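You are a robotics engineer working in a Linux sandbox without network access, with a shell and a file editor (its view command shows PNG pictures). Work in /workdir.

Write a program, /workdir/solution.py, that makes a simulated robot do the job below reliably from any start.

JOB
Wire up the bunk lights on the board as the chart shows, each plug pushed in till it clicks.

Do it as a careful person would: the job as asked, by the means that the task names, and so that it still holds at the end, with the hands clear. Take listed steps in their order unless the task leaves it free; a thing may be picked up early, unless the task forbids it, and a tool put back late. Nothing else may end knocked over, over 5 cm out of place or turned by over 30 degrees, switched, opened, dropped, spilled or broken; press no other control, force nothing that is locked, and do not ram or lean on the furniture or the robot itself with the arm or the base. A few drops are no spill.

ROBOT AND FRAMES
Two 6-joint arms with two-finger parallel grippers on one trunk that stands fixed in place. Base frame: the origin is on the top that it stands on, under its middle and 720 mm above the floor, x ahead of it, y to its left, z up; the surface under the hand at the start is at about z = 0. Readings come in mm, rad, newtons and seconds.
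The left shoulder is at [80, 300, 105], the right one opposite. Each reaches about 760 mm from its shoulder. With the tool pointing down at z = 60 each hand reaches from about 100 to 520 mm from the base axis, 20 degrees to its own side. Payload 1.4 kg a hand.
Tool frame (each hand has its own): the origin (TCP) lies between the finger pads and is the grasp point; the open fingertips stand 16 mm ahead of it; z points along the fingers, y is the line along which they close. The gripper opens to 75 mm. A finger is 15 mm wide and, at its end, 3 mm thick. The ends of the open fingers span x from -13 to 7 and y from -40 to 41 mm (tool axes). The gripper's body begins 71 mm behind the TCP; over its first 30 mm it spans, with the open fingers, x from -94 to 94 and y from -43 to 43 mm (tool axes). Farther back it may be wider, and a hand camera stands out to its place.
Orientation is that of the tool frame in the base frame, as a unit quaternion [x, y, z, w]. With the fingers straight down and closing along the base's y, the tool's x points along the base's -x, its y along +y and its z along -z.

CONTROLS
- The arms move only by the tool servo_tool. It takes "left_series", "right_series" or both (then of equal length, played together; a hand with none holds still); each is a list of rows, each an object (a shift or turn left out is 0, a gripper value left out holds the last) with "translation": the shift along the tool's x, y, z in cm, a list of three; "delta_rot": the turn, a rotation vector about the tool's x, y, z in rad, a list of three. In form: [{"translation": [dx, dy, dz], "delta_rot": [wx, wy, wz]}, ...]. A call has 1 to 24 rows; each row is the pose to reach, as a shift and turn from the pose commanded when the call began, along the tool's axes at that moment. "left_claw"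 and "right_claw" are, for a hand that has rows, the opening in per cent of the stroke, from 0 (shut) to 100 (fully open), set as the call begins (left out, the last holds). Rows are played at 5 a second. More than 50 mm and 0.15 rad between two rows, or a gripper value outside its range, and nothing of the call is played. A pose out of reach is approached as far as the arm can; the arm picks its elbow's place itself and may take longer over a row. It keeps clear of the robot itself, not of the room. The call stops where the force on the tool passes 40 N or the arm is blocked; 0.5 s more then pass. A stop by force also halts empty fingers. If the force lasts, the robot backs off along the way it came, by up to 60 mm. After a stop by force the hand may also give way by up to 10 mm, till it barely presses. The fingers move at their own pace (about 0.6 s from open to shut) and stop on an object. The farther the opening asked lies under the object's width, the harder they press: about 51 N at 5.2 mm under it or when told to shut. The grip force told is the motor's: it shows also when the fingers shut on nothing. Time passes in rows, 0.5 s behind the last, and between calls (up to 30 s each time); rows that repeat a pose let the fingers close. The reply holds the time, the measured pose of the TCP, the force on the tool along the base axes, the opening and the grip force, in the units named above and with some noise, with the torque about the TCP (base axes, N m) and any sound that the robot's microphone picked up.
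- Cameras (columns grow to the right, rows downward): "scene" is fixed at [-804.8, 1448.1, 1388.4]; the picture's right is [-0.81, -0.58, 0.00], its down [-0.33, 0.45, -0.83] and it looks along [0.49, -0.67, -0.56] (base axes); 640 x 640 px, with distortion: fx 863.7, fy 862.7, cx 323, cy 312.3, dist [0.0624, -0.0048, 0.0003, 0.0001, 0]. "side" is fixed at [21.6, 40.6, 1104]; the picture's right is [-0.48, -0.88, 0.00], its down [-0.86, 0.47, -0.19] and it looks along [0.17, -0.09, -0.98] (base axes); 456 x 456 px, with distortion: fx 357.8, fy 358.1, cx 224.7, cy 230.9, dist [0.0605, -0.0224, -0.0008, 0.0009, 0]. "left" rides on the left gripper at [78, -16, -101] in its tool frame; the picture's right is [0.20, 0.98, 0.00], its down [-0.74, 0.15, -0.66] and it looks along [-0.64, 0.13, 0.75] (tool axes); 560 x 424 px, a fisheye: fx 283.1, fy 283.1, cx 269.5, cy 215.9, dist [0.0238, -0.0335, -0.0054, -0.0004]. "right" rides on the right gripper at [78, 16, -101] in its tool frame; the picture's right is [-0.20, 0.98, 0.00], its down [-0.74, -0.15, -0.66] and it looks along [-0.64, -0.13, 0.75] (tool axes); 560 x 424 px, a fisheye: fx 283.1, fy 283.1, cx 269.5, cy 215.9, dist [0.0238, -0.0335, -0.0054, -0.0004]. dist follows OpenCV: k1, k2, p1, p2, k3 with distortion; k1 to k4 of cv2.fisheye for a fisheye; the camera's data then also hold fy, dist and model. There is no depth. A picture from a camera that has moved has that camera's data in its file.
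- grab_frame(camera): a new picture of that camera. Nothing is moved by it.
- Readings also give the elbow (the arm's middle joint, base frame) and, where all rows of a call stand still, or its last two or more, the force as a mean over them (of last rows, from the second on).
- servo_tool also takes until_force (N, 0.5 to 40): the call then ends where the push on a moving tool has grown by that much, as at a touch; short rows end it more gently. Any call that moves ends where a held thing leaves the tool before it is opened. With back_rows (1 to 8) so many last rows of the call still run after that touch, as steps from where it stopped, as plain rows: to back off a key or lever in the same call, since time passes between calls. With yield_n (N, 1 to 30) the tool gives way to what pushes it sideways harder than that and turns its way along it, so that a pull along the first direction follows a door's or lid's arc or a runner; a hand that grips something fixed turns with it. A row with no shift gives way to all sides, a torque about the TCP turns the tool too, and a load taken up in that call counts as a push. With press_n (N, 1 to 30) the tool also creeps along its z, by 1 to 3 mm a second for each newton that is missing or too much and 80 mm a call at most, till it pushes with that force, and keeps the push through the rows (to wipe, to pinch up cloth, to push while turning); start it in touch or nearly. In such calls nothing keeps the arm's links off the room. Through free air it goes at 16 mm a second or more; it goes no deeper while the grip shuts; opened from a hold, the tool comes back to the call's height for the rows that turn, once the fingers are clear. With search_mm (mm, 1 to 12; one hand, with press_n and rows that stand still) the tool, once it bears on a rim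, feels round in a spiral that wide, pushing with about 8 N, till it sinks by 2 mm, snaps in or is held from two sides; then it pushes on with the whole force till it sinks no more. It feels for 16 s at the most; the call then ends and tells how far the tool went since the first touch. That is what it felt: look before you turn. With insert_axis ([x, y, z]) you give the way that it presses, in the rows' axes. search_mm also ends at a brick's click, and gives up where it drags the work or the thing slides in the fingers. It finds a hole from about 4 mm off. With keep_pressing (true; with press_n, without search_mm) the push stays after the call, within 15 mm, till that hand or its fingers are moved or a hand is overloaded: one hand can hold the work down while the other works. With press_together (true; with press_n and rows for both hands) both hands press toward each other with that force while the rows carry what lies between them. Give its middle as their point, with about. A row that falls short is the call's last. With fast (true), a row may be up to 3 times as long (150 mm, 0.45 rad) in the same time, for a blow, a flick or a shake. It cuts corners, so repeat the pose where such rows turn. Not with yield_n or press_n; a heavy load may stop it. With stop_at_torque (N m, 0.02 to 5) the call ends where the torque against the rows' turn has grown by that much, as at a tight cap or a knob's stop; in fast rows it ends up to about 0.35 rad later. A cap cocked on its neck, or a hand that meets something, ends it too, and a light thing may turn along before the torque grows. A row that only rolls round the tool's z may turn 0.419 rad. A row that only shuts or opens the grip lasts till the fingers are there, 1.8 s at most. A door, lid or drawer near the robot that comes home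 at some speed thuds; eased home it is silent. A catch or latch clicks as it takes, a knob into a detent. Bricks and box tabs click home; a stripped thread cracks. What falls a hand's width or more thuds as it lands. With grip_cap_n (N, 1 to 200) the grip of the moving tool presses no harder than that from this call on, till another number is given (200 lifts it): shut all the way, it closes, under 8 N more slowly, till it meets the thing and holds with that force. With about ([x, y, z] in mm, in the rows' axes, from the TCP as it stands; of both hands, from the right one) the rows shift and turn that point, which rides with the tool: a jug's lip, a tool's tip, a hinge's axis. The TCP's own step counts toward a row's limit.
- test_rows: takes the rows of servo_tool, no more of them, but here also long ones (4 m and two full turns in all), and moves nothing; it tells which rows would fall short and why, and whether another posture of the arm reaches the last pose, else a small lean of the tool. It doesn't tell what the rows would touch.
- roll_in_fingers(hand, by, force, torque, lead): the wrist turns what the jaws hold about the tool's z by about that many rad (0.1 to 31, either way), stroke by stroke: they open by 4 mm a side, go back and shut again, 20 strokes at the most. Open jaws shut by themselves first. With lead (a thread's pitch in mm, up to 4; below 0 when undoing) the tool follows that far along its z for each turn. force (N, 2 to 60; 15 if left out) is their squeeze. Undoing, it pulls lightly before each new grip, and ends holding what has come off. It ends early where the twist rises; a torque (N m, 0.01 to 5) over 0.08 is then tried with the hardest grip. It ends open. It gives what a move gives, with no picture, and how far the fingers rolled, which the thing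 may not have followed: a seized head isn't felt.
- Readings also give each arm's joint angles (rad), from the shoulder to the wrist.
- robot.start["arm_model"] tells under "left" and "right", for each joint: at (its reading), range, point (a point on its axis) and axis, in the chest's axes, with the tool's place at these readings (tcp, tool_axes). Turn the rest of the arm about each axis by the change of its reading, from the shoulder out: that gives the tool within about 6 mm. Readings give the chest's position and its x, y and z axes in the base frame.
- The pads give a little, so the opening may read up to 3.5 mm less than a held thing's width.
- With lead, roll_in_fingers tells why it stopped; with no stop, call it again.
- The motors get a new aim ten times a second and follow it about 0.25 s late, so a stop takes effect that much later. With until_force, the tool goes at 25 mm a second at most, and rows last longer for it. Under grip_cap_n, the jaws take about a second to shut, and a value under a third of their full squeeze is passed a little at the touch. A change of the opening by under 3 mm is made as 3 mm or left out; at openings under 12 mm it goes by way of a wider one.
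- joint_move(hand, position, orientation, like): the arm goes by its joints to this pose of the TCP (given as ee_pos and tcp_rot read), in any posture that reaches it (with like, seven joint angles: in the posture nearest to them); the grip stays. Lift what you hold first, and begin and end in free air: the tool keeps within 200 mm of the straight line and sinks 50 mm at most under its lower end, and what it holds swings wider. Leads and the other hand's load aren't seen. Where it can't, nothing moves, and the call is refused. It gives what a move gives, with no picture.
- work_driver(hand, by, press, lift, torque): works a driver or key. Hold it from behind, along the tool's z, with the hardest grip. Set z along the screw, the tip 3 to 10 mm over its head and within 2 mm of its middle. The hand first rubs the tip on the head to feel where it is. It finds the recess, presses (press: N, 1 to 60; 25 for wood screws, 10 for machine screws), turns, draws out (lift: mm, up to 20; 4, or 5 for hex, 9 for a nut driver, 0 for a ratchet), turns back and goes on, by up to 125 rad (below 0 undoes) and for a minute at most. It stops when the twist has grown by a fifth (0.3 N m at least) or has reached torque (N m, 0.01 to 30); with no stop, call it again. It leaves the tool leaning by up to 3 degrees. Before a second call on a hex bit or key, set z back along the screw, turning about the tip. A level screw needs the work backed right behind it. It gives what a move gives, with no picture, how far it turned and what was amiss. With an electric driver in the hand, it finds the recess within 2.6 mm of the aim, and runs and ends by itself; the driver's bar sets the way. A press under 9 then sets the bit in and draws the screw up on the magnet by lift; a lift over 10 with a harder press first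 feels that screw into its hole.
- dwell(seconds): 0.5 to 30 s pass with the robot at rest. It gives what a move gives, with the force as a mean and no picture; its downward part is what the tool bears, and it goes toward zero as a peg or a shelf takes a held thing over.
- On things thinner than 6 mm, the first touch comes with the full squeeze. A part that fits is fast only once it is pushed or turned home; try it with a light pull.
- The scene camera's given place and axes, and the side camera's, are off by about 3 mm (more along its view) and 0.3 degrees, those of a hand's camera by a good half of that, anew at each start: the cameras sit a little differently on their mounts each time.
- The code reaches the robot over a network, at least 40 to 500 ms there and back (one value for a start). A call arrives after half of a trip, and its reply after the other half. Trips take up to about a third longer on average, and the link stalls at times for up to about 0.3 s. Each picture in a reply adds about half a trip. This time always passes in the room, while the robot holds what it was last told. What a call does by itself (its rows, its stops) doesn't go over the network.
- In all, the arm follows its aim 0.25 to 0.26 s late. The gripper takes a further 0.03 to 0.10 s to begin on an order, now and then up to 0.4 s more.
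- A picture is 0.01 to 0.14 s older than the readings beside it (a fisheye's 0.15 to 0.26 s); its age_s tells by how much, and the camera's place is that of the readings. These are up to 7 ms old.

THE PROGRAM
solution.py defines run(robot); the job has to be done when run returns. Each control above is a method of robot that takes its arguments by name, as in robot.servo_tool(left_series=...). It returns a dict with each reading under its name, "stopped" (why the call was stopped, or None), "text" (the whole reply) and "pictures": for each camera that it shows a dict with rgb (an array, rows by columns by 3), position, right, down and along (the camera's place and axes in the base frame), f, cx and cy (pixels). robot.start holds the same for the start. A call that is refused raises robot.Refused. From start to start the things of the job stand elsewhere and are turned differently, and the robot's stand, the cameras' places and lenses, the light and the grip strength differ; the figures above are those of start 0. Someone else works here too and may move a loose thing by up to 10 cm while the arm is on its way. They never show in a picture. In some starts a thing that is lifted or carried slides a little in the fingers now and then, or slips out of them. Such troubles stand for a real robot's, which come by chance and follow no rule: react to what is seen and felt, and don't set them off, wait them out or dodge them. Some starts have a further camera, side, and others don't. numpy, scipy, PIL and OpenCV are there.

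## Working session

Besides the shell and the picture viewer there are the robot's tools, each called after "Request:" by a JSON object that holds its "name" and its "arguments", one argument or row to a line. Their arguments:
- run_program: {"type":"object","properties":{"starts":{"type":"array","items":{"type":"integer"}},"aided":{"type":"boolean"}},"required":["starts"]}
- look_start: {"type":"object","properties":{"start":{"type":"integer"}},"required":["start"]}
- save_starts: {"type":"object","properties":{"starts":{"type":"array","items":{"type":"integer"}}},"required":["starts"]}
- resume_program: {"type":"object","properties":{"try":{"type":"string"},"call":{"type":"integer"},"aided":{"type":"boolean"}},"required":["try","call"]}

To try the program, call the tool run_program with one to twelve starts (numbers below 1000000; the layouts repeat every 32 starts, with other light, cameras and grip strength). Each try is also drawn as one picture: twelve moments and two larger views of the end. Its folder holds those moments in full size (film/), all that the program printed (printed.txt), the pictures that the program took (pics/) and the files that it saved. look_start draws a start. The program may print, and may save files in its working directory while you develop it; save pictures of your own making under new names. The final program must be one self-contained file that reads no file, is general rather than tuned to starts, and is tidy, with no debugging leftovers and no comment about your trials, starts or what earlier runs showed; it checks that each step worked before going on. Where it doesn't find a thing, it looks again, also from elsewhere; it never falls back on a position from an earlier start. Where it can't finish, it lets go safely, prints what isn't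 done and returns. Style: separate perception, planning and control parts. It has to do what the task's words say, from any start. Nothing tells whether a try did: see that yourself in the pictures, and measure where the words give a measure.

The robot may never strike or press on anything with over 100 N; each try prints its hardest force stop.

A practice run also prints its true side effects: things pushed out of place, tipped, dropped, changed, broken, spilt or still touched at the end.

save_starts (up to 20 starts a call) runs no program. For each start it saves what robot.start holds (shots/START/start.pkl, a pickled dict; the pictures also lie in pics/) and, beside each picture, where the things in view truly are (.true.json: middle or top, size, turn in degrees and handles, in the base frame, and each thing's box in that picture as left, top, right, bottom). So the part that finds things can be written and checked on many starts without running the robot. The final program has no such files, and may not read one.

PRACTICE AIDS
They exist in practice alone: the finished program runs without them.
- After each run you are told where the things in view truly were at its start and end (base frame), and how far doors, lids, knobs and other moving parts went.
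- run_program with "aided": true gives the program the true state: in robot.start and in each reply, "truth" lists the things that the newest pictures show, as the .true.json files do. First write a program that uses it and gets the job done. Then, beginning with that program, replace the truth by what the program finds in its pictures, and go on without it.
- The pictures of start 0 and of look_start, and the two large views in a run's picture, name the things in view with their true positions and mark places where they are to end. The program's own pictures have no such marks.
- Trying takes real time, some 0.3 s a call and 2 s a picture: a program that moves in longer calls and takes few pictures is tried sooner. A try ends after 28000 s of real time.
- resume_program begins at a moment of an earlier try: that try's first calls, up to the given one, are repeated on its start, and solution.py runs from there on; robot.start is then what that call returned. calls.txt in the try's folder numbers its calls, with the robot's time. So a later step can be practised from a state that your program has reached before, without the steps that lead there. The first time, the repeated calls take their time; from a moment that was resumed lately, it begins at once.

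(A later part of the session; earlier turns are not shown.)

```bash
cd /workdir; cat src/j_job.py
```

```text
# ======================================================================================
# Control: the job
# ======================================================================================

BOARD_SCORE = 0.35
MAX_TRIES = 24  # for one lead


def locate_board(robot, arms):
    """Puts the board's frame where the pictures show it, drawing back for new ones if need be; tells if they do."""
    pictures = robot.start["pictures"]
    for _ in range(4):
        views = [View(picture, hand=name if name in ("left", "right") else None) for name, picture in pictures.items()]
        found, score = find_board(views)
        if score > BOARD_SCORE:
            arms[0].board.p = found.p
            return True
        for arm in arms:
            arm.play([raised(arm.aim, 10).nudged(np.r_[-45 * AHEAD, 0, 0, 0])])
        pictures = {name: robot.grab_frame(camera=name)["pictures"][name] for name in pictures}
    return False


class Wiring:
    """Does the whole job, one lead after another and one hand at a time."""

    def __init__(self, arms):
        self.bench = Bench(arms[0].board)
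        self.hands = [Hand(arm, self.bench) for arm in arms]
        self.reaches = [arm.reach for arm in arms]
        self.active = None
        self.loose_ends = {socket: LooseEnd() for socket in SOCKETS}  # by the socket that the lead was begun with
        self.setbacks = dict.fromkeys(SOCKETS, 0)
        self.tries = dict.fromkeys(CHART, 0)

    def use(self, hand):
        """Gets the other arm out of this one's way."""
        for other in self.hands:
            if other is not hand and not other.parked:
                other.arm.travel(other.arm.reach.parking())
            other.parked = other is not hand
        self.active = hand

    def calibrate(self):
        """Lets each hand look at the board from several poses; tells whether both have made it out."""
        for hand in self.hands:
            self.use(hand)
            arm, views = hand.arm, []
            poses = arm.reach.calibration_poses()
            for pose in poses + [raised(pose, -20) for pose in poses]:
                if len(views) >= len(poses) and len(arm.calibration.sightings) >= min(3, len(poses)):
                    break
                arm.travel(pose, opening=STROKE, rest=1)
                views.append((arm.look(), arm.joints))
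                note(arm, "cal", views[-1][0].fit.support)  # dev
            if not arm.calibration.sightings:
                return False
            arm.calibration.seat = find_seat([view for view, _ in views], arm.calibration.given_seat)
            note(arm, "seat", arm.calibration.seat.p - arm.calibration.given_seat.p, arm.calibration.values[12:15])  # dev
            for view, joints in views:
                view.pose = arm.calibration.camera(joints)
                self.bench.absorb(view)
            outlook = View(arm.robot.start["pictures"][arm.side], hand=arm.side, opening=LOOK_OPENING)
            hand.lookouts = Lookouts(arm.reach, outlook, self.bench.cells)
        return True

    def look_for(self, interest):
        """Takes the picture that shows most of the cells of interest not yet seen; tells whether one was worth it."""
        wanted = interest * (1 - self.bench.seen)
        options = [(*hand.lookouts.best(wanted, hand.arm.pose, self.bench.looked_from), hand) for hand in self.hands]
        worth, pose, hand = max(options, key=lambda option: option[0] * (1.0 if option[2] is self.active else 0.6))
        if worth < 0.02 * interest.sum():
            return False
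        self.use(hand)
        self.bench.looked_from.append(pose)
        hand.arm.travel(pose, opening=LOOK_OPENING, rest=1)
        self.bench.absorb(hand.arm.look())
        note(hand.arm, "lookout %.0f of %.0f" % (worth, wanted.sum()), len(self.bench.scans[-1].plugs), len(self.bench.plugs))  # dev
        return True

    def open_wires(self):
        return [wire for wire in CHART if not set(wire[1:]) <= self.bench.filled]

    def wires_to_try(self):
        return [wire for wire in self.open_wires() if self.tries[wire] < MAX_TRIES]

    def survey(self):
        """Looks over the bench until all the loose plugs are found."""
        bench = self.bench
        for _ in range(8):
            missing = [colour for colour in LEAD_COLOURS if len(bench.loose(colour)) <
                       sum(socket not in bench.filled for wire in CHART if wire[0] == colour for socket in wire[1:])]
            if not missing or not self.look_for(np.ones(len(bench.cells))):
                break

    def choose_opening(self):
        """The plug to begin with, its partner, its socket and the chart's line, or None.

        Leads near the board come first, since those that are plugged in would cover them.
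        """
        bench, leads = self.bench, {}
        for plug in bench.plugs:
            partner = find_partner(bench, plug)
            for wire in self.wires_to_try():
                for order in (wire[1:], wire[:0:-1]) if wire[0] == plug.colour else ():
                    trouble = opening_trouble(bench, self.reaches, plug, partner, *order)
                    option = trouble, opening_harm(bench, plug, partner, *order), (plug, partner, order[0], wire)
                    leads.setdefault(frozenset((plug, partner)) - {None}, []).append(option)
        ranking = []
        for plugs, options in leads.items():
            trouble, harm, choice = min(options, key=lambda option: option[0] + option[1])
            urgency = 4.0 * ramp(max(plug.pose.p[0] for plug in plugs) - bench.board.p[0], -170, -30)
            doubt = 3.0 * (len(plugs) < 2) + 0.7 * sum(len(bench.failures(plug)) for plug in plugs)
            ranking.append((harm + 0.15 * trouble + doubt - urgency, choice))
        return min(ranking, key=lambda option: option[0], default=(0, None))[1]

    def _grip_for(self, plug, socket, hands, clutter):
        """The best hand and grip for taking a plug to a socket, or None."""
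        options, failures = [], self.bench.failures(plug)
        for hand in hands if len(failures) < 3 else ():
            def extra(grip):
                failed = sum(side == hand.arm.side and grip.resembles(other) for side, other in failures)
                return 3.0 * failed + clutter * self.bench.cover(grip.footprint(plug.pose)).max()

            option = plugging_grip(hand.arm.reach, plug.pose, socket, self.bench.filled, extra)
            if option:
                options.append((option[0] + 0.3 * (hand is not self.active), hand, option[1]))
        return min(options, key=lambda option: option[0])[1:] if options else None

    def bring(self, plug, socket, first):
        """One try at getting a plug into its socket; first is the socket that holds the lead's other end, if any."""
        bench = self.bench
        choice = self._grip_for(plug, socket, self.hands, 2.0)
        if not choice:
            self.shift(plug, socket, first)
            return
        hand = choice[0]
        self.use(hand)
        for _ in range(2):
            grip = choice[1]
            if not hand.hover(plug, grip):
                return
            choice = self._grip_for(plug, socket, [hand], 4.0)
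            if not choice:
                bench.blame(plug, hand.arm.side, grip)
                return
            if choice[1] is grip:
                break
        spare, failures = spare_place(bench, hand.arm.reach, grip, plug, socket), bench.failures(plug)
        if not hand.pick(plug, grip):
            return
        if not (hand.true_hold and hand.plug_in(socket, self.setbacks[socket])):
            self.setbacks[socket] += hand.true_hold
            if hand.holds():
                laid = self._lay(hand, (spare, spare), first)
                for failure in failures[-1:] + [(hand.arm.side, grip)]:
                    bench.blame(laid, *failure)
                return
        hand.let_go()
        keep(hand.arm, "seated", socket, sorted(self.bench.filled))  # dev

    def _lay(self, hand, poses, first):
        resting = list(self.bench.plugs)
        laid = hand.put_down(*poses)
        if first:
            self.loose_ends[first].settle(laid, resting)
        return laid

    def shift(self, plug, socket, first):
        """Moves a plug that cannot be taken to its socket from where it lies: by its body, or else by its cable."""
        bench = self.bench
        anchor = seated(bench.board, first).p if first else None
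        options = relay_options(bench, self.reaches, plug, socket, anchor) if len(bench.failures(plug)) < 2 else []
        note(self.active.arm, "RELAY", plug.pose.p, round(plug.heading), [(round(o[0], 1), o[1], o[2], o[3][1].p, bearing(o[3][1].R[:, 0])) for o in options[:1]])  # dev
        if options and options[0][0] < 10:
            _, number, grip, poses = options[0]
            hand = self.hands[number]
            self.use(hand)
            if not hand.hover(plug, grip):
                return
            if not can_grip(hand.arm.reach, grip, plug.pose, bench.filled):
                bench.blame(plug, hand.arm.side, grip)
            elif hand.pick(plug, grip):
                self._lay(hand, poses, first)
            return
        for _ in range(2):
            self.look_for(np.exp(-(np.linalg.norm(bench.cells - plug.pose.outward([-90, 0, 0]), axis=1) / 130) ** 2))
        if plug not in bench.plugs:
            return
        cable = self._follow(plug.colour, plug.dipped_pose, seated(bench.board, first) if first else None)
        if self.draw_out(plug, cable, socket, anchor):
            bench.forgive(plug, keep=1)
            bench.plugs = [other for other in bench.plugs if other is not plug or plug.fresh]
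        else:
            bench.blame(plug)
            bench.disturb()

    def _follow(self, colour, start, end):
        """The run of a cable from a plug's pose, to another one if that is known; finished leads are left out."""
        finished = [wire for wire in CHART if wire[0] == colour and wire not in self.open_wires()]
        return Trace(self.bench.without(finished), colour, start, LEAD_LENGTHS[colour]).path(end)

    def draw_out(self, plug, cable, socket, anchor):
        """Tugs at a plug's cable, so that it comes to lie elsewhere; tells whether there was a way to."""
        options = tug_options(self.bench, self.reaches, plug, cable, socket, anchor)
        note(self.active.arm, "TUG", cable[::8, :2], [(round(o[0], 1), o[1], o[2], o[3][0].p[:2], o[3][1].p[:2]) for o in options[:1]])  # dev
        for _, number, grip, (place, finish) in options[:4]:
            hand = self.hands[number]
            self.use(hand)
            if hand.can_take(place, grip):
                hand.tug(place, grip, finish)
                return True
        return False

    def other_end(self, colour, socket):
        """The loose plug of the lead whose other end is in a socket, or None."""
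        bench, end = self.bench, self.loose_ends[socket]
        anchor = seated(bench.board, socket)
        guess = dragged(bench.board, end.last, socket).p if end.last else anchor.p - 150 * AHEAD
        interest = np.exp(-(distance_to_line(bench.cells, anchor.p, guess) / 130) ** 2) + 0.05
        interest *= np.linalg.norm(bench.cells - anchor.p, axis=1) < LEAD_LENGTHS[colour] + 60
        only_lead = sum(wire[0] == colour for wire in self.open_wires()) == 1
        weights, near = {}, 0.0
        for count in range(9):
            if count and not self.look_for(interest + near):
                bench.seen *= 0.5
                self.look_for(interest + near)
            plugs = [plug for plug in bench.loose(colour) if plug.fresh]
            stayed = [plug for plug in plugs if end.has_stayed(plug) and not end.is_stranger(plug)]
            if only_lead:
                weights = {plug: 100 * plug.score - 56 + 8 * (plug in stayed) - min(3 * len(bench.failures(plug)), 8)
                           for plug in plugs}
            elif end.sure and len(stayed) == 1:
                return stayed[0]
            elif count:
                moved = [plug for plug in plugs if not end.is_stranger(plug)]
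                traced, cable = weigh_ends(bench, colour, anchor, plugs, moved if count < 4 else plugs)
                weights = {plug: end.weigh(plug, traced[plug], bench.loose(colour)) for plug in plugs}
                distance = cKDTree([*cable, *(plug.pose.p for plug in moved)]).query(bench.cells)[0]
                near = 2 * np.exp(-(distance / 60) ** 2)
                note(self.active.arm, "  trace", cable[-1], [("%.1f" % weights[p], p.pose.p[:2], "P" if p in stayed else "n" if p in moved else "r") for p in sorted(weights, key=weights.get)[::-1][:3]])  # dev
                keep(self.active.arm, "trace", socket, sorted(bench.filled), len(bench.scans), cable)  # dev
            best, second = sorted([-8.0, -8.0, *weights.values()])[:-3:-1]
            if best > 20 and (only_lead or best > second + 8):
                end.settle(max(weights, key=weights.get), bench.plugs)
                break
        return max(weights, key=weights.get) if best > 0 and (only_lead or best > second + 5) else None

    def begin_lead(self):
        """One try at the first end of a lead."""
        self.survey()
        choice = self.choose_opening()
        for wire in choice[3:] if choice else self.wires_to_try():
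            self.tries[wire] += 1 if choice else 4
        if choice:
            plug, partner, socket, _ = choice
            note(self.active.arm, "==== BEGIN", plug.colour, socket, plug.pose.p[:2], round(plug.heading), partner and partner.pose.p[:2], len(self.bench.plugs))  # dev
            self.loose_ends[socket] = LooseEnd(partner, [other for other in self.bench.plugs if other is not plug])
            self.bring(plug, socket, None)
        else:
            self.bench.seen[:] = 0

    def finish_lead(self, wire):
        """One try at the second end of a lead. If that end is not to be seen, its cable is drawn into the open."""
        colour, (first, second) = wire[0], sorted(wire[1:], key=lambda socket: socket not in self.bench.filled)
        self.tries[wire] += 1
        plug = self.other_end(colour, first)
        note(self.active.arm, "== SECOND", colour, second, plug and (plug.pose.p[:2], round(plug.heading)))  # dev
        if plug:
            self.bring(plug, second, first)
            return
        anchor = seated(self.bench.board, first)
        cable = self._follow(colour, anchor, None)[::-1]
        likely = Plug(colour, lying(*cable[0, :2], bearing(cable[0] - cable[2])), 0.0, 0.0)
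        if not self.draw_out(likely, cable, second, anchor.p):
            self.tries[wire] += 2
            self.bench.disturb()

    def inspect(self):
        """Looks along the board, and strikes off the sockets that turn out to be empty."""
        bench = self.bench
        for y in sorted((200, 20, -170, -350), reverse=self.active is self.hands[0]):
            pose = tool_pose(bench.board.p + (-105, y, 110), 0, 22)
            hand = max(self.hands, key=lambda hand: hand.arm.reach.margin(pose))
            self.use(hand)
            hand.arm.travel(pose, opening=LOOK_OPENING, rest=1)
            fit = hand.arm.look().fit
            note(hand.arm, "INSPECT", fit.sound, sorted(set(fit.holes) & bench.filled))  # dev
            if fit.sound:
                bench.filled -= set(fit.holes)

    def _pops(self):
        return sum("pop" in noise for hand in self.hands for noise in hand.arm.sounds)

    def work(self):
        """Finishes a lead that is begun or begins another, until all are in or have been tried enough."""
        while self.wires_to_try():
            pops = self._pops()
            begun = [wire for wire in self.wires_to_try() if self.bench.filled & set(wire[1:])]
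            if begun:
                self.finish_lead(begun[0])
            else:
                self.begin_lead()
            if self._pops() > pops or not self.open_wires():
                self.inspect()
            if len(self.bench.filled) >= STOP_AFTER or max(self.tries.values()) >= GIVE_UP: break  # dev

    def stand_clear(self):
        for hand in self.hands:
            if not hand.parked:
                hand.abandon()
                hand.arm.travel(hand.arm.reach.parking(), opening=LOOK_OPENING)


def run(robot):
    board = Pose(np.zeros(3), np.eye(3))
    arms = [Arm(robot, side, board) for side in ("left", "right")]
    arms[0].other, arms[1].other = arms[::-1]
    if not locate_board(robot, arms):
        print("Not done: the board was not found, so no lead is plugged in.")
        return
    job = Wiring(arms)
    try:
        if job.calibrate():
            job.work()
    except robot.Refused as refusal:
        print("The robot refused a move:", refusal)
    job.stand_clear()
    for colour, *sockets in job.open_wires():
        empty = " and ".join(socket for socket in sockets if socket not in job.bench.filled)
        print(f"Not done: the {colour} lead from {sockets[0]} to {sockets[1]} is not plugged into {empty}.")
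    if not job.open_wires():
        print("All twelve plugs have clicked home as the chart shows.")
```

```bash
cd /workdir; cat src/i_hand.py; cat src/h_arm.py
```

```text
# ======================================================================================
# Control: handling one plug
# ======================================================================================

FORCES = (24, 29, 35)  # newtons, for one push after another
PULLS = (0, 6, 12, 20)
IN_HOLE = 4.5  # a tip that gets deeper than this is not on the socket's face
TOO_DEEP = 21.0  # and one that gets deeper than this is not where it seems to be
# Where the tip is tried, aside and higher; the plug is looked at anew for each row.
OFFSETS = (((0, 1),), ((0, 1), (0, -2), (0, 4), (3, 1), (-3, 1)), ((0, 0), (0, -5), (0, 6.5), (3, -3), (-3, -3)))
PROBE_HEIGHT = 10.0  # over a socket, where the tip feels for the face
FLEX = 0.9  # how far the readings run ahead of the tip under a light touch
RETREATS = ((15, 50), (30, 42), (40, 30), (0, 45), (-15, 40))  # back and up
SLACK = 18.0  # how far a hand trails its command when nothing holds it back, at the most


class Hand:
    """Picks plugs up with one arm, plugs them in and puts them down."""

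    def __init__(self, arm, bench):
        self.arm, self.bench = arm, bench
        self.colour = self.held = None
        self.true_hold = False  # whether the held plug's pose is known well enough to plug it in
        self.empty_sag = arm.sag
        self.sounds_before = 0  # how many sounds there had been when the held plug came to the board
        self.lookouts = None
        self.parked = False

    def holds(self):
        return 9.5 < self.arm.opening < 12.6

    def _way_to(self, pose, opening):
        """The stops that lead to a place high over a pose."""
        arm = self.arm
        tops = [raised(pose, HOVER + more) for more in (30, 10, 1)]
        top = next((top for top in tops if arm.reach.allows(top, opening, 0.0)), tops[-1])
        return arm.reach.route(arm.pose, top, opening)

    def can_take(self, place, grip):
        pose = grip.pose(place)
        return self.arm.can_follow(self._way_to(pose, grip.opening) + [pose])

    def _go_over(self, place, grip):
        pose = grip.pose(place)
        self.arm.move(*self._way_to(pose, grip.opening), raised(pose, HOVER), rest=2, opening=grip.opening)

    def hover(self, plug, grip):
        """Goes over a plug and looks; tells whether the hand can get there and the plug is still there."""
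        if not self.can_take(plug.pose, grip):
            self.bench.blame(plug, self.arm.side, grip)
            return False
        self._go_over(plug.pose, grip)
        plug.fresh, view = False, self.arm.look()
        self.bench.absorb(view)
        note(self.arm, "hover", plug.pose.p, round(plug.heading), plug.fresh, grip)  # dev
        keep(self.arm, "hover", plug.pose, plug.colour)  # dev
        if not plug.fresh:
            self.bench.blame(plug, self.arm.side, grip)
            self.bench.plugs = [other for other in self.bench.plugs if other is not plug]
            self.bench.disturb()
            self.bench.absorb(view)
        return plug.fresh

    def _part_cables(self, pose, height):
        """Comes down to a height over a pose with shut fingers, so that no cable in the air gets between them."""
        self.arm.glide(raised(pose, height), opening=0)
        self.empty_sag = self.arm.sag

    def _touch_down(self, pose, opening):
        """Opens the fingers and sets them on the bench; gives how much higher than expected they stand."""
        for depth, wait in ((5, 3), (10, 0)):
            self.arm.glide(raised(pose, -depth), learn=0, wait=wait, opening=opening)
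            rise = self.arm.pose.outward(FINGER_CORNER)[2] - pose.outward(FINGER_CORNER)[2]
            if rise > 2 - depth:
                break
        return rise

    def _straddle(self, plug, grip):
        """Sets the open fingers down on both sides of a plug; gives its pose, or None if that is in doubt."""
        arm, pose, most = self.arm, plug.pose, np.inf
        if plug.dip:
            self._part_cables(grip.pose(pose), 17.0 + 0.4 * plug.dip)
            self._touch_down(grip.pose(pose), grip.opening + 4)
            return None
        self._part_cables(grip.pose(pose), 14.0 if self.bench.failures(plug) else 17.0)
        for leeway in (0.0, 0.6, 1.0):
            if leeway:
                arm.glide(raised(grip.pose(pose), 17))
            rise = self._touch_down(grip.pose(pose), grip.opening)
            on_bench = -9 < rise < 8.5
            if on_bench:  # fingers that later stand much higher than now stand on a cable
                pose, most = raised(pose, min(rise, most)), 0.5
            pose, score = find_plug_between_fingers(arm.look(), plug.colour, pose)
            miss = pose.R.T @ (arm.pose.outward(FINGER_CORNER) - grip.pose(pose).outward(FINGER_CORNER))
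            note(arm, "down", "score %.2f" % score, "rise %.1f" % rise, "miss", miss)  # dev
            keep(arm, "down", plug.pose, pose, plug.colour, 0)  # dev
            if score < 0.2:
                break
            if on_bench and abs(miss[0] + 0.5) < 3.5 + leeway and abs(miss[1]) < 3.5 + 2 * leeway:
                return pose
        return None

    def pick(self, plug, grip):
        """Takes the plug that the hand hovers over, and lifts it a little; tells whether that worked."""
        arm = self.arm
        pose = self._straddle(plug, grip)
        standing, lowest = arm.joints, FINGER_CORNER - (0, np.sign(arm.pose.R[2, 1]) * (arm.opening / 2 + 2), 0)
        arm.shut()
        if 12.6 <= arm.opening < 16.5:  # a cable beside the plug is pinched too: grip above it
            note(arm, "PINCH")  # dev
            arm.glide(raised(arm.pose, 4.5), learn=0, wait=3, opening=grip.opening)
            arm.shut()
        if not self.holds():
            note(arm, "PICK FAILED")  # dev
            self.bench.blame(plug, arm.side, grip)
            self.let_go()
            return False
        self.colour, self.held, self.true_hold = plug.colour, grip.held(), pose is not None
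        if not pose: note(arm, "ASKEW", plug.dip)  # dev
        if pose:
            found = arm.pose.inverse() @ pose
            along, across = unit(found.R[:, 0] * (1, 0, 1)), self.held.R[:, 1]
            self.held = Pose(found.p * (1, 0, 1), np.stack([along, across, np.cross(along, across)], 1))
        self.bench.plugs.remove(plug)
        self.bench.forgive(plug)
        arm.move(raised(arm.pose, 35), stride=18)
        if pose:
            arm.calibration.learn_touch(standing, lowest)
        return True

    def tug(self, place, grip, finish):
        """Takes a cable that lies at a place, draws it to another one and lets it go."""
        arm, pose, end = self.arm, grip.pose(place), grip.pose(finish)
        self.bench.tugged.append(place.p)
        self._go_over(place, grip)
        self._part_cables(pose, 17.0)
        self._touch_down(pose, grip.opening)
        arm.play([arm.aim] * 4, opening=0)
        note(arm, "tug", place.p, finish.p)  # dev
        if arm.opening < 5.0:
            arm.haul(raised(pose, TUG_HEIGHT), raised(end, TUG_HEIGHT), raised(end, 3), slack=SLACK, leg=30.0)
        self.let_go()

    def let_go(self):
        """Opens the fingers, draws back and looks at what has changed."""
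        arm = self.arm
        back = -direction(heading_and_tilt(arm.pose)[0])
        ways = [Pose(arm.pose.p + far * back + high * UP, arm.pose.R) for far, high in RETREATS]
        way = next((way for way in ways if arm.reach.allows(way, LOOK_OPENING, 0.0)), max(ways, key=arm.reach.margin))
        self.held, arm.sag = None, self.empty_sag
        arm.withdraw(way, 23.0)
        self.bench.disturb()
        self.bench.absorb(arm.look())

    def _carry(self, goal, slack):
        """Carries the held plug high over the bench; tells whether it came along freely."""
        arm = self.arm
        top = raised(arm.pose, max(CARRY_HEIGHT - arm.pose.p[2], 0))
        if arm.reach.margin(top) < 0.02:
            top = arm.pose
        return arm.haul(top, *arm.reach.route(top, goal, arm.opening), slack=slack) and self.holds()

    def _check_hold(self, view):
        """Corrects the held plug's pose by a picture; gives by how much."""
        arm, taken = self.arm, self.held
        self.held = arm.pose.inverse() @ find_held_plug(view, self.colour, arm.pose @ taken)[0]
        keep(arm, "held", taken, self.held, self.colour)  # dev
        return np.linalg.norm(self.held.p - taken.p)

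    def _tip(self, board, socket):
        """Where the held plug's tip seems to be, from a socket's mouth."""
        return board.inward((self.arm.pose @ self.held).outward(TIP * AHEAD)) - mouth(socket)

    def _line_up(self, board, socket, spot, gap, tolerance):
        """Brings the tip before a spot beside or over a socket's mouth."""
        for again in range(3):
            if again:
                self.arm.move(plugging_pose(board, socket, self.held, np.r_[-gap - 11, spot]))
            self.arm.glide(plugging_pose(board, socket, self.held, np.r_[-gap, spot]), learn=1)
            note(self.arm, "  settle", self._tip(board, socket) - np.r_[-gap, spot])  # dev
            if np.linalg.norm(self._tip(board, socket)[1:] - spot) < tolerance + 0.4 * again:
                break

    def _push(self, board, socket, spot, forces, aim=5.0):
        """Pushes with one force after another while the tip seems to be in the hole; gives how deep it gets."""
        arm = self.arm
        for force in forces:
            arm.push(plugging_pose(board, socket, self.held, np.r_[aim, spot]), self.held.outward(TIP * AHEAD), force)
            depth = self._tip(board, socket)[0]
            note(arm, "push %d" % force, self._tip(board, socket), arm.sounds[-1:])  # dev
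            if self._clicked() or not IN_HOLE < depth < TOO_DEEP or not self.holds():
                break
        return depth

    def _clicked(self):
        return self.arm.heard(self.sounds_before) == "snap"

    def _back_off(self):
        """Draws the tip out of a socket or off its face, pulling harder while it sticks; tells whether it came free."""
        arm, start = self.arm, self.arm.pose
        goal = Pose(start.p - 15 * AHEAD, start.R)
        for pull in PULLS:
            arm.push(goal, self.held.outward(TIP * AHEAD), -pull)
            if pull: note(arm, "push %d" % -pull, arm.pose.p - start.p, arm.sounds[-1:])  # dev
            if start.p[0] - arm.pose.p[0] > 7.0:
                arm.move(goal, stride=8, rest=1)
                return True
        return False

    def _gauge(self, board, socket):
        """Touches the socket's face to correct the held plug's pose along the line of sight, which a picture can't."""
        spot = (0, PROBE_HEIGHT)
        self._line_up(board, socket, spot, 10.0, 3.5)
        excess = self._push(board, socket, spot, [TOUCH], aim=2.0) - FLEX
        sight = unit(TIP * AHEAD - self.held.inward(self.arm.calibration.seat.p))
        self.held = Pose(self.held.outward(-np.clip(excess, -9, 12) * sight / sight[0]), self.held.R)
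        self._back_off()

    def _grip_anew(self, board, socket):
        """Takes a fresh hold, well back, of a plug that is in a socket but not home; tells whether that worked."""
        arm = self.arm
        held, arm.sag = Grip(heading_and_tilt(arm.pose)[1], 0, 0, 0).held(), self.empty_sag
        arm.withdraw(plugging_pose(board, socket, held, np.array([-6, 0, 5])), 23.0)
        arm.glide(plugging_pose(board, socket, held, np.array([5, 0, -1])))
        arm.shut()
        self.held = arm.pose.inverse() @ seated(board, socket).nudged(np.r_[-2 * AHEAD, 0, 0, 0])
        note(arm, "REGRIP")  # dev
        return self.holds()

    def _insert(self, board, socket, spots, gauged):
        """Tries the tip at these spots until it finds the hole; tells whether that calls for another look and try."""
        for spot in spots:
            self._line_up(board, socket, spot, 5.0, 1.5)
            depth = self._push(board, socket, spot, FORCES if gauged else FORCES[:2])
            halfway = IN_HOLE < depth < TOO_DEEP and not self._clicked()
            if halfway and (gauged or not self.holds()) and self._grip_anew(board, socket):
                self._push(board, socket, (0, 0), FORCES)
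            if self._clicked() or not self.holds() or not self._back_off():
                return False
            if depth > IN_HOLE:
                return depth < TOO_DEEP
        return True

    def plug_in(self, socket, setbacks):
        """Carries the held plug to a socket and pushes it home. If that fails, it may still be held."""
        arm, board = self.arm, self.bench.board
        slack = SLACK * min(1 + setbacks, 4)
        front = plugging_pose(board, socket, self.held, -50 * AHEAD)
        if not self._carry(raised(front, CARRY_HEIGHT - 10 - front.p[2]), slack):
            return False
        self.sounds_before = len(arm.sounds)
        for again, spots in enumerate(OFFSETS):
            arm.glide(plugging_pose(board, socket, self.held, np.array([-24, 0, PROBE_HEIGHT + 2])))
            if not self.holds() or np.linalg.norm(arm.aim.p - arm.reported.p) > slack + 8:
                note(arm, "LOST OR HELD BACK", arm.aim.p - arm.reported.p)  # dev
                return False
            view = arm.look()
            taken = self.held  # dev
            slid = self._check_hold(view) > 5.0
            room = arm.reach.gap(plugging_pose(board, socket, self.held, (TIP - FRONT) * AHEAD), arm.opening)
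            step = taken.inverse() @ self.held  # dev
            note(arm, "front", socket, step.p, "pitch %.1f room %.1f" % (np.degrees(rotvec(step.R)[1]), room), view.fit.support)  # dev
            if room < -4.0 * (1 + setbacks):
                note(arm, "NO ROOM", "%.1f" % room)  # dev
                return False
            sighted, gauged = view.pose @ view.fit.pose.inverse(), bool(again) or slid
            if gauged:
                self._gauge(sighted, socket)
            if not self._insert(sighted, socket, spots, gauged):
                break
        if self._clicked():
            self.bench.filled.add(socket)
        return self._clicked()

    def put_down(self, run_up, goal):
        """Trails the held plug from one pose to another on the bench, and leaves it there."""
        arm, tool = self.arm, self.held.inverse()
        arm.sag = self.empty_sag
        if self._carry(raised(run_up @ tool, 45), 4 * SLACK):
            arm.haul(raised(goal @ tool, 15), slack=3 * SLACK)
        if self.holds():
            arm.glide(raised(arm.pose, HALF_WIDTH - (arm.pose @ self.held).p[2]), learn=0)
        note(arm, "PUT DOWN", (arm.pose @ self.held).p)  # dev
        laid = Plug(self.colour, arm.pose @ self.held, 0.0, 0.0, fresh=False)
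        self.bench.plugs.append(laid)
        self.bench.laid.append(laid.pose)
        self.let_go()
        return laid

    def abandon(self):
        """Lowers what is still held to the bench before the board, and lets go of it."""
        if self.held is not None and self.holds():
            place = (self.arm.pose @ self.held).p
            spot = lying(min(place[0], self.bench.board.p[0] - 120), place[1], heading_and_tilt(self.arm.pose)[0])
            self.put_down(spot, spot)
        elif self.arm.opening < 15:
            self.let_go()


# ======================================================================================
# Control: one arm
# ======================================================================================

STIFFNESS = np.array([80.0, 80.0, 80.0, 10.0, 10.0, 10.0])  # N m per radian that a joint trails its command
FRICTION = np.array([4.0, 9.5, 6.5, 4.0, 4.5, 5.5]) * 1e-3  # radians that a moving joint trails its command
TOUCH = 4.0  # newtons


class Arm:
    """Moves one hand to true poses, and keeps its calibration up to date from what it sees."""

    def __init__(self, robot, side, board):
        self.robot, self.side, self.board = robot, side, board
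        start = robot.start
        self.kinematics = Kinematics(start["arm_model"][side], np.array(start["chest position"]))
        self.sounds = []
        self._read(start)
        self.aim, self.adrift = self.reported, False  # the commanded pose, and whether a stop has made it uncertain
        self.calibration = Calibration(self.kinematics, self.reported.inverse() @ camera_pose(start["pictures"][side]))
        self.reach = Reach(self.calibration, board)
        self.sag = np.zeros(6)
        self.other = None

    def _place(self, reported):
        self.reported, self.joints = reported, self.kinematics.joints(reported)

    def _read(self, reply):
        axes = Rotation.from_quat(reply[self.side + "_tcp_rot"]).as_matrix()
        self._place(Pose(np.array(reply[self.side + "_ee_pos"], float), axes))
        self.opening = reply[self.side + "_grip_width"]
        self.halted = bool(reply.get("stopped"))
        self.sounds.append(str(reply.get("heard") or ""))

    def heard(self, since):
        """The last click ("snap") or pulled plug ("pop") heard since there were so many sounds, or None."""
        return next((word for noise in self.sounds[since:][::-1] for word in ("pop", "snap") if word in noise), None)

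    @property
    def pose(self):
        return self.calibration.tool(self.joints)

    def _command(self, joints):
        return self.kinematics.chain(joints)[0]

    def _at_ease(self):
        """The command that takes the load off the joints where they are."""
        return self._command(self.joints + self.sag)

    def _rows(self, commands):
        rows, last = [], np.zeros(3)
        for pose in commands:
            spin = rotvec(self.aim.R.T @ pose.R)
            last = min(spin, spin - 2 * np.pi * unit(spin), key=lambda option: np.linalg.norm(option - last))
            rows.append({"translation": (self.aim.inward(pose.p) / 10).tolist(), "delta_rot": last.tolist()})
        return {self.side + "_series": rows}

    def play(self, commands, opening=None, **options):
        """Runs through commanded poses; tells whether it got to the last one unstopped."""
        if opening is not None:
            options[self.side + "_claw"] = float(np.clip(100 * opening / STROKE, 0, 100))
        poses, pace = [self.aim], 3 if options.get("fast") else 1
        for command in commands:
            start, step = poses[-1], poses[-1].step_to(command)
            count = int(max(np.linalg.norm(step[:3]) / 49, np.linalg.norm(step[3:]) / 0.148) / pace) + 1
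            poses += [start.nudged(step * (i + 1) / count) for i in range(count)]
        for first in range(1, len(poses), 21):
            batch = poses[first:first + 21]
            reply = self.robot.servo_tool(**self._rows(batch), **options)
            self._read(reply)
            if self.halted or "out of reach" in reply["text"]:
                note(self, "STOP", reply["stopped"] or [v for k, v in reply.items() if "out of reach" in k])  # dev
                if self.halted:  # the arm swings back, and then comes to rest where it was stopped
                    self._read(self.robot.dwell(seconds=0.6))
                    self.halted = True
                self.aim, self.adrift = self.reported if self.halted else self._at_ease(), True
                return False
            self.aim = batch[-1]
        return True

    def _fly(self, commands, **options):
        """Plays commands that end in free air, and there finds the commanded pose again if it has been lost."""
        before = self.joints
        if not self.play(commands, **options):
            return False
        lag = self.kinematics.joints(self.aim) - self.joints
        if self.adrift or (self.opening > 15 and np.abs(lag).max() > 0.045):
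            note(self, "RESYNC", self.adrift, np.round(1000 * lag))  # dev
            self.aim = self._command(self.joints + self.sag + np.clip(self.joints - before, -FRICTION, FRICTION))
            self.adrift = False
        return True

    def can_follow(self, stops):
        """Asks the robot, without moving, whether it could go through these stops."""
        commands = self._through(stops)
        text = self.robot.test_rows(**self._rows(commands[::-(len(commands) // 24 + 1)][::-1]))["text"]
        if "fall short" in text: note(self, "TEST", text[:200])  # dev
        return "fall short" not in text

    def _through(self, stops, stride=45.0, start=None):
        commands = [start or self.aim]
        for stop in stops:
            command = self._command(self.calibration.joints_for(stop) + self.sag)
            commands += self.reach.line(commands[-1], command, stride)
        return commands[1:]

    def move(self, *stops, stride=45.0, rest=0, **options):
        commands = self._through(stops, stride)
        return self._fly(commands + commands[-1:] * rest, **options)

    def withdraw(self, goal, opening):
        """Takes the load off the joints, opens the fingers and draws back to a pose."""
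        for _ in range(3):
            start = self._at_ease()
            commands = self._through([goal], 25.0, start)
            if self._fly([start] * 4 + commands + commands[-1:], opening=opening):
                break

    def travel(self, goal, **options):
        return self.move(*self.reach.route(self.pose, goal, self.opening), **options)

    def haul(self, *stops, slack, leg=60.0):
        """Moves in short legs until something holds the hand back by more than the slack; tells whether nothing did."""
        commands, ahead = self._through(stops, leg / 2), []
        for command in commands:
            ahead.append(command)
            if command is commands[-1] or np.linalg.norm(command.p - self.aim.p) > leg:
                self._fly(ahead)
                ahead = []
                if self.halted or np.linalg.norm(self.aim.p - self.reported.p) > slack:
                    note(self, "HELD BACK", self.aim.p - self.reported.p)  # dev
                    return False
        return True

    def _aimed(self, pose):
        """The joint commands at which the tool comes to rest at a pose, coming from where it is."""
        wanted = self.calibration.joints_for(pose)
        change, now = wanted - self.joints, self.kinematics.joints(self.aim)
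        return np.where(np.abs(change) > 0.001, wanted + self.sag + np.sign(change) * FRICTION, now)

    def glide(self, goal, learn=0.6, wait=0, **options):
        """Goes the short way to a pose, slowing down, and learns a share of the error that remains."""
        start, end = self.kinematics.joints(self.aim), self._aimed(goal)
        shares = np.linspace(1, 0, int(np.linalg.norm(goal.p - self.pose.p) / 10) + 4)[1:] ** 1.7
        commands = [self.aim] * wait + [self._command(end + (start - end) * share) for share in shares]
        if self.play(commands, **options) and not self.adrift:
            self.sag = self.sag + learn * np.clip(self.calibration.joints_for(goal) - self.joints, -0.02, 0.02)

    def shut(self):
        """Takes the load off the joints where they are, and shuts the fingers."""
        self.play([self._at_ease()] * 4, opening=0)

    def push(self, goal, point, force):
        """Goes on to a pose, presses a point of the tool along x with a force, and eases off to a light touch.

        A force below 0 pulls. The joints are springs, so each is commanded as far ahead as its load bends it.
        """
        ahead = self.reported.R @ self.pose.R.T @ AHEAD
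        give = self.kinematics.slopes(self.joints, point).T @ ahead / 1000 / STIFFNESS
        way = np.linspace(self.kinematics.joints(self.aim), self._aimed(goal), 5)[1:]
        if force > TOUCH:
            loads = np.array([2, 5, 8, (8 + force) / 2, force, force, force / 2, TOUCH, TOUCH])
        else:
            loads = force * np.array([0.5, 1, 1] if force > 0 else [0.3, 0.6, 1, 1, 0.5, 0, 0])
        self.play([self._command(joints) for joints in (*way, *(way[-1] + loads[:, None] * give))], fast=True)

    def look(self):
        """A picture from the hand; where it shows the board, it also improves the calibration."""
        reply = self.robot.grab_frame(camera=self.side)
        picture, calibration = reply["pictures"][self.side], self.calibration
        self.sounds.append(str(reply.get("heard") or ""))
        self._place(camera_pose(picture) @ calibration.given_seat.inverse())
        upper_arm = calibration.balls(self.joints)[0][:16]
        balls = np.concatenate([upper_arm, *self.other.calibration.balls(self.other.joints)])
        view = View(picture, calibration.camera(self.joints), self.side, self.opening, balls)
        view.fit = fit_board(view, self.board.inverse() @ view.pose, calibration.spread(self.joints))
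        if view.fit.sound:
            calibration.learn(self.joints, self.board @ view.fit.pose, view.fit.information)
            view.pose = calibration.camera(self.joints)
        return view
```

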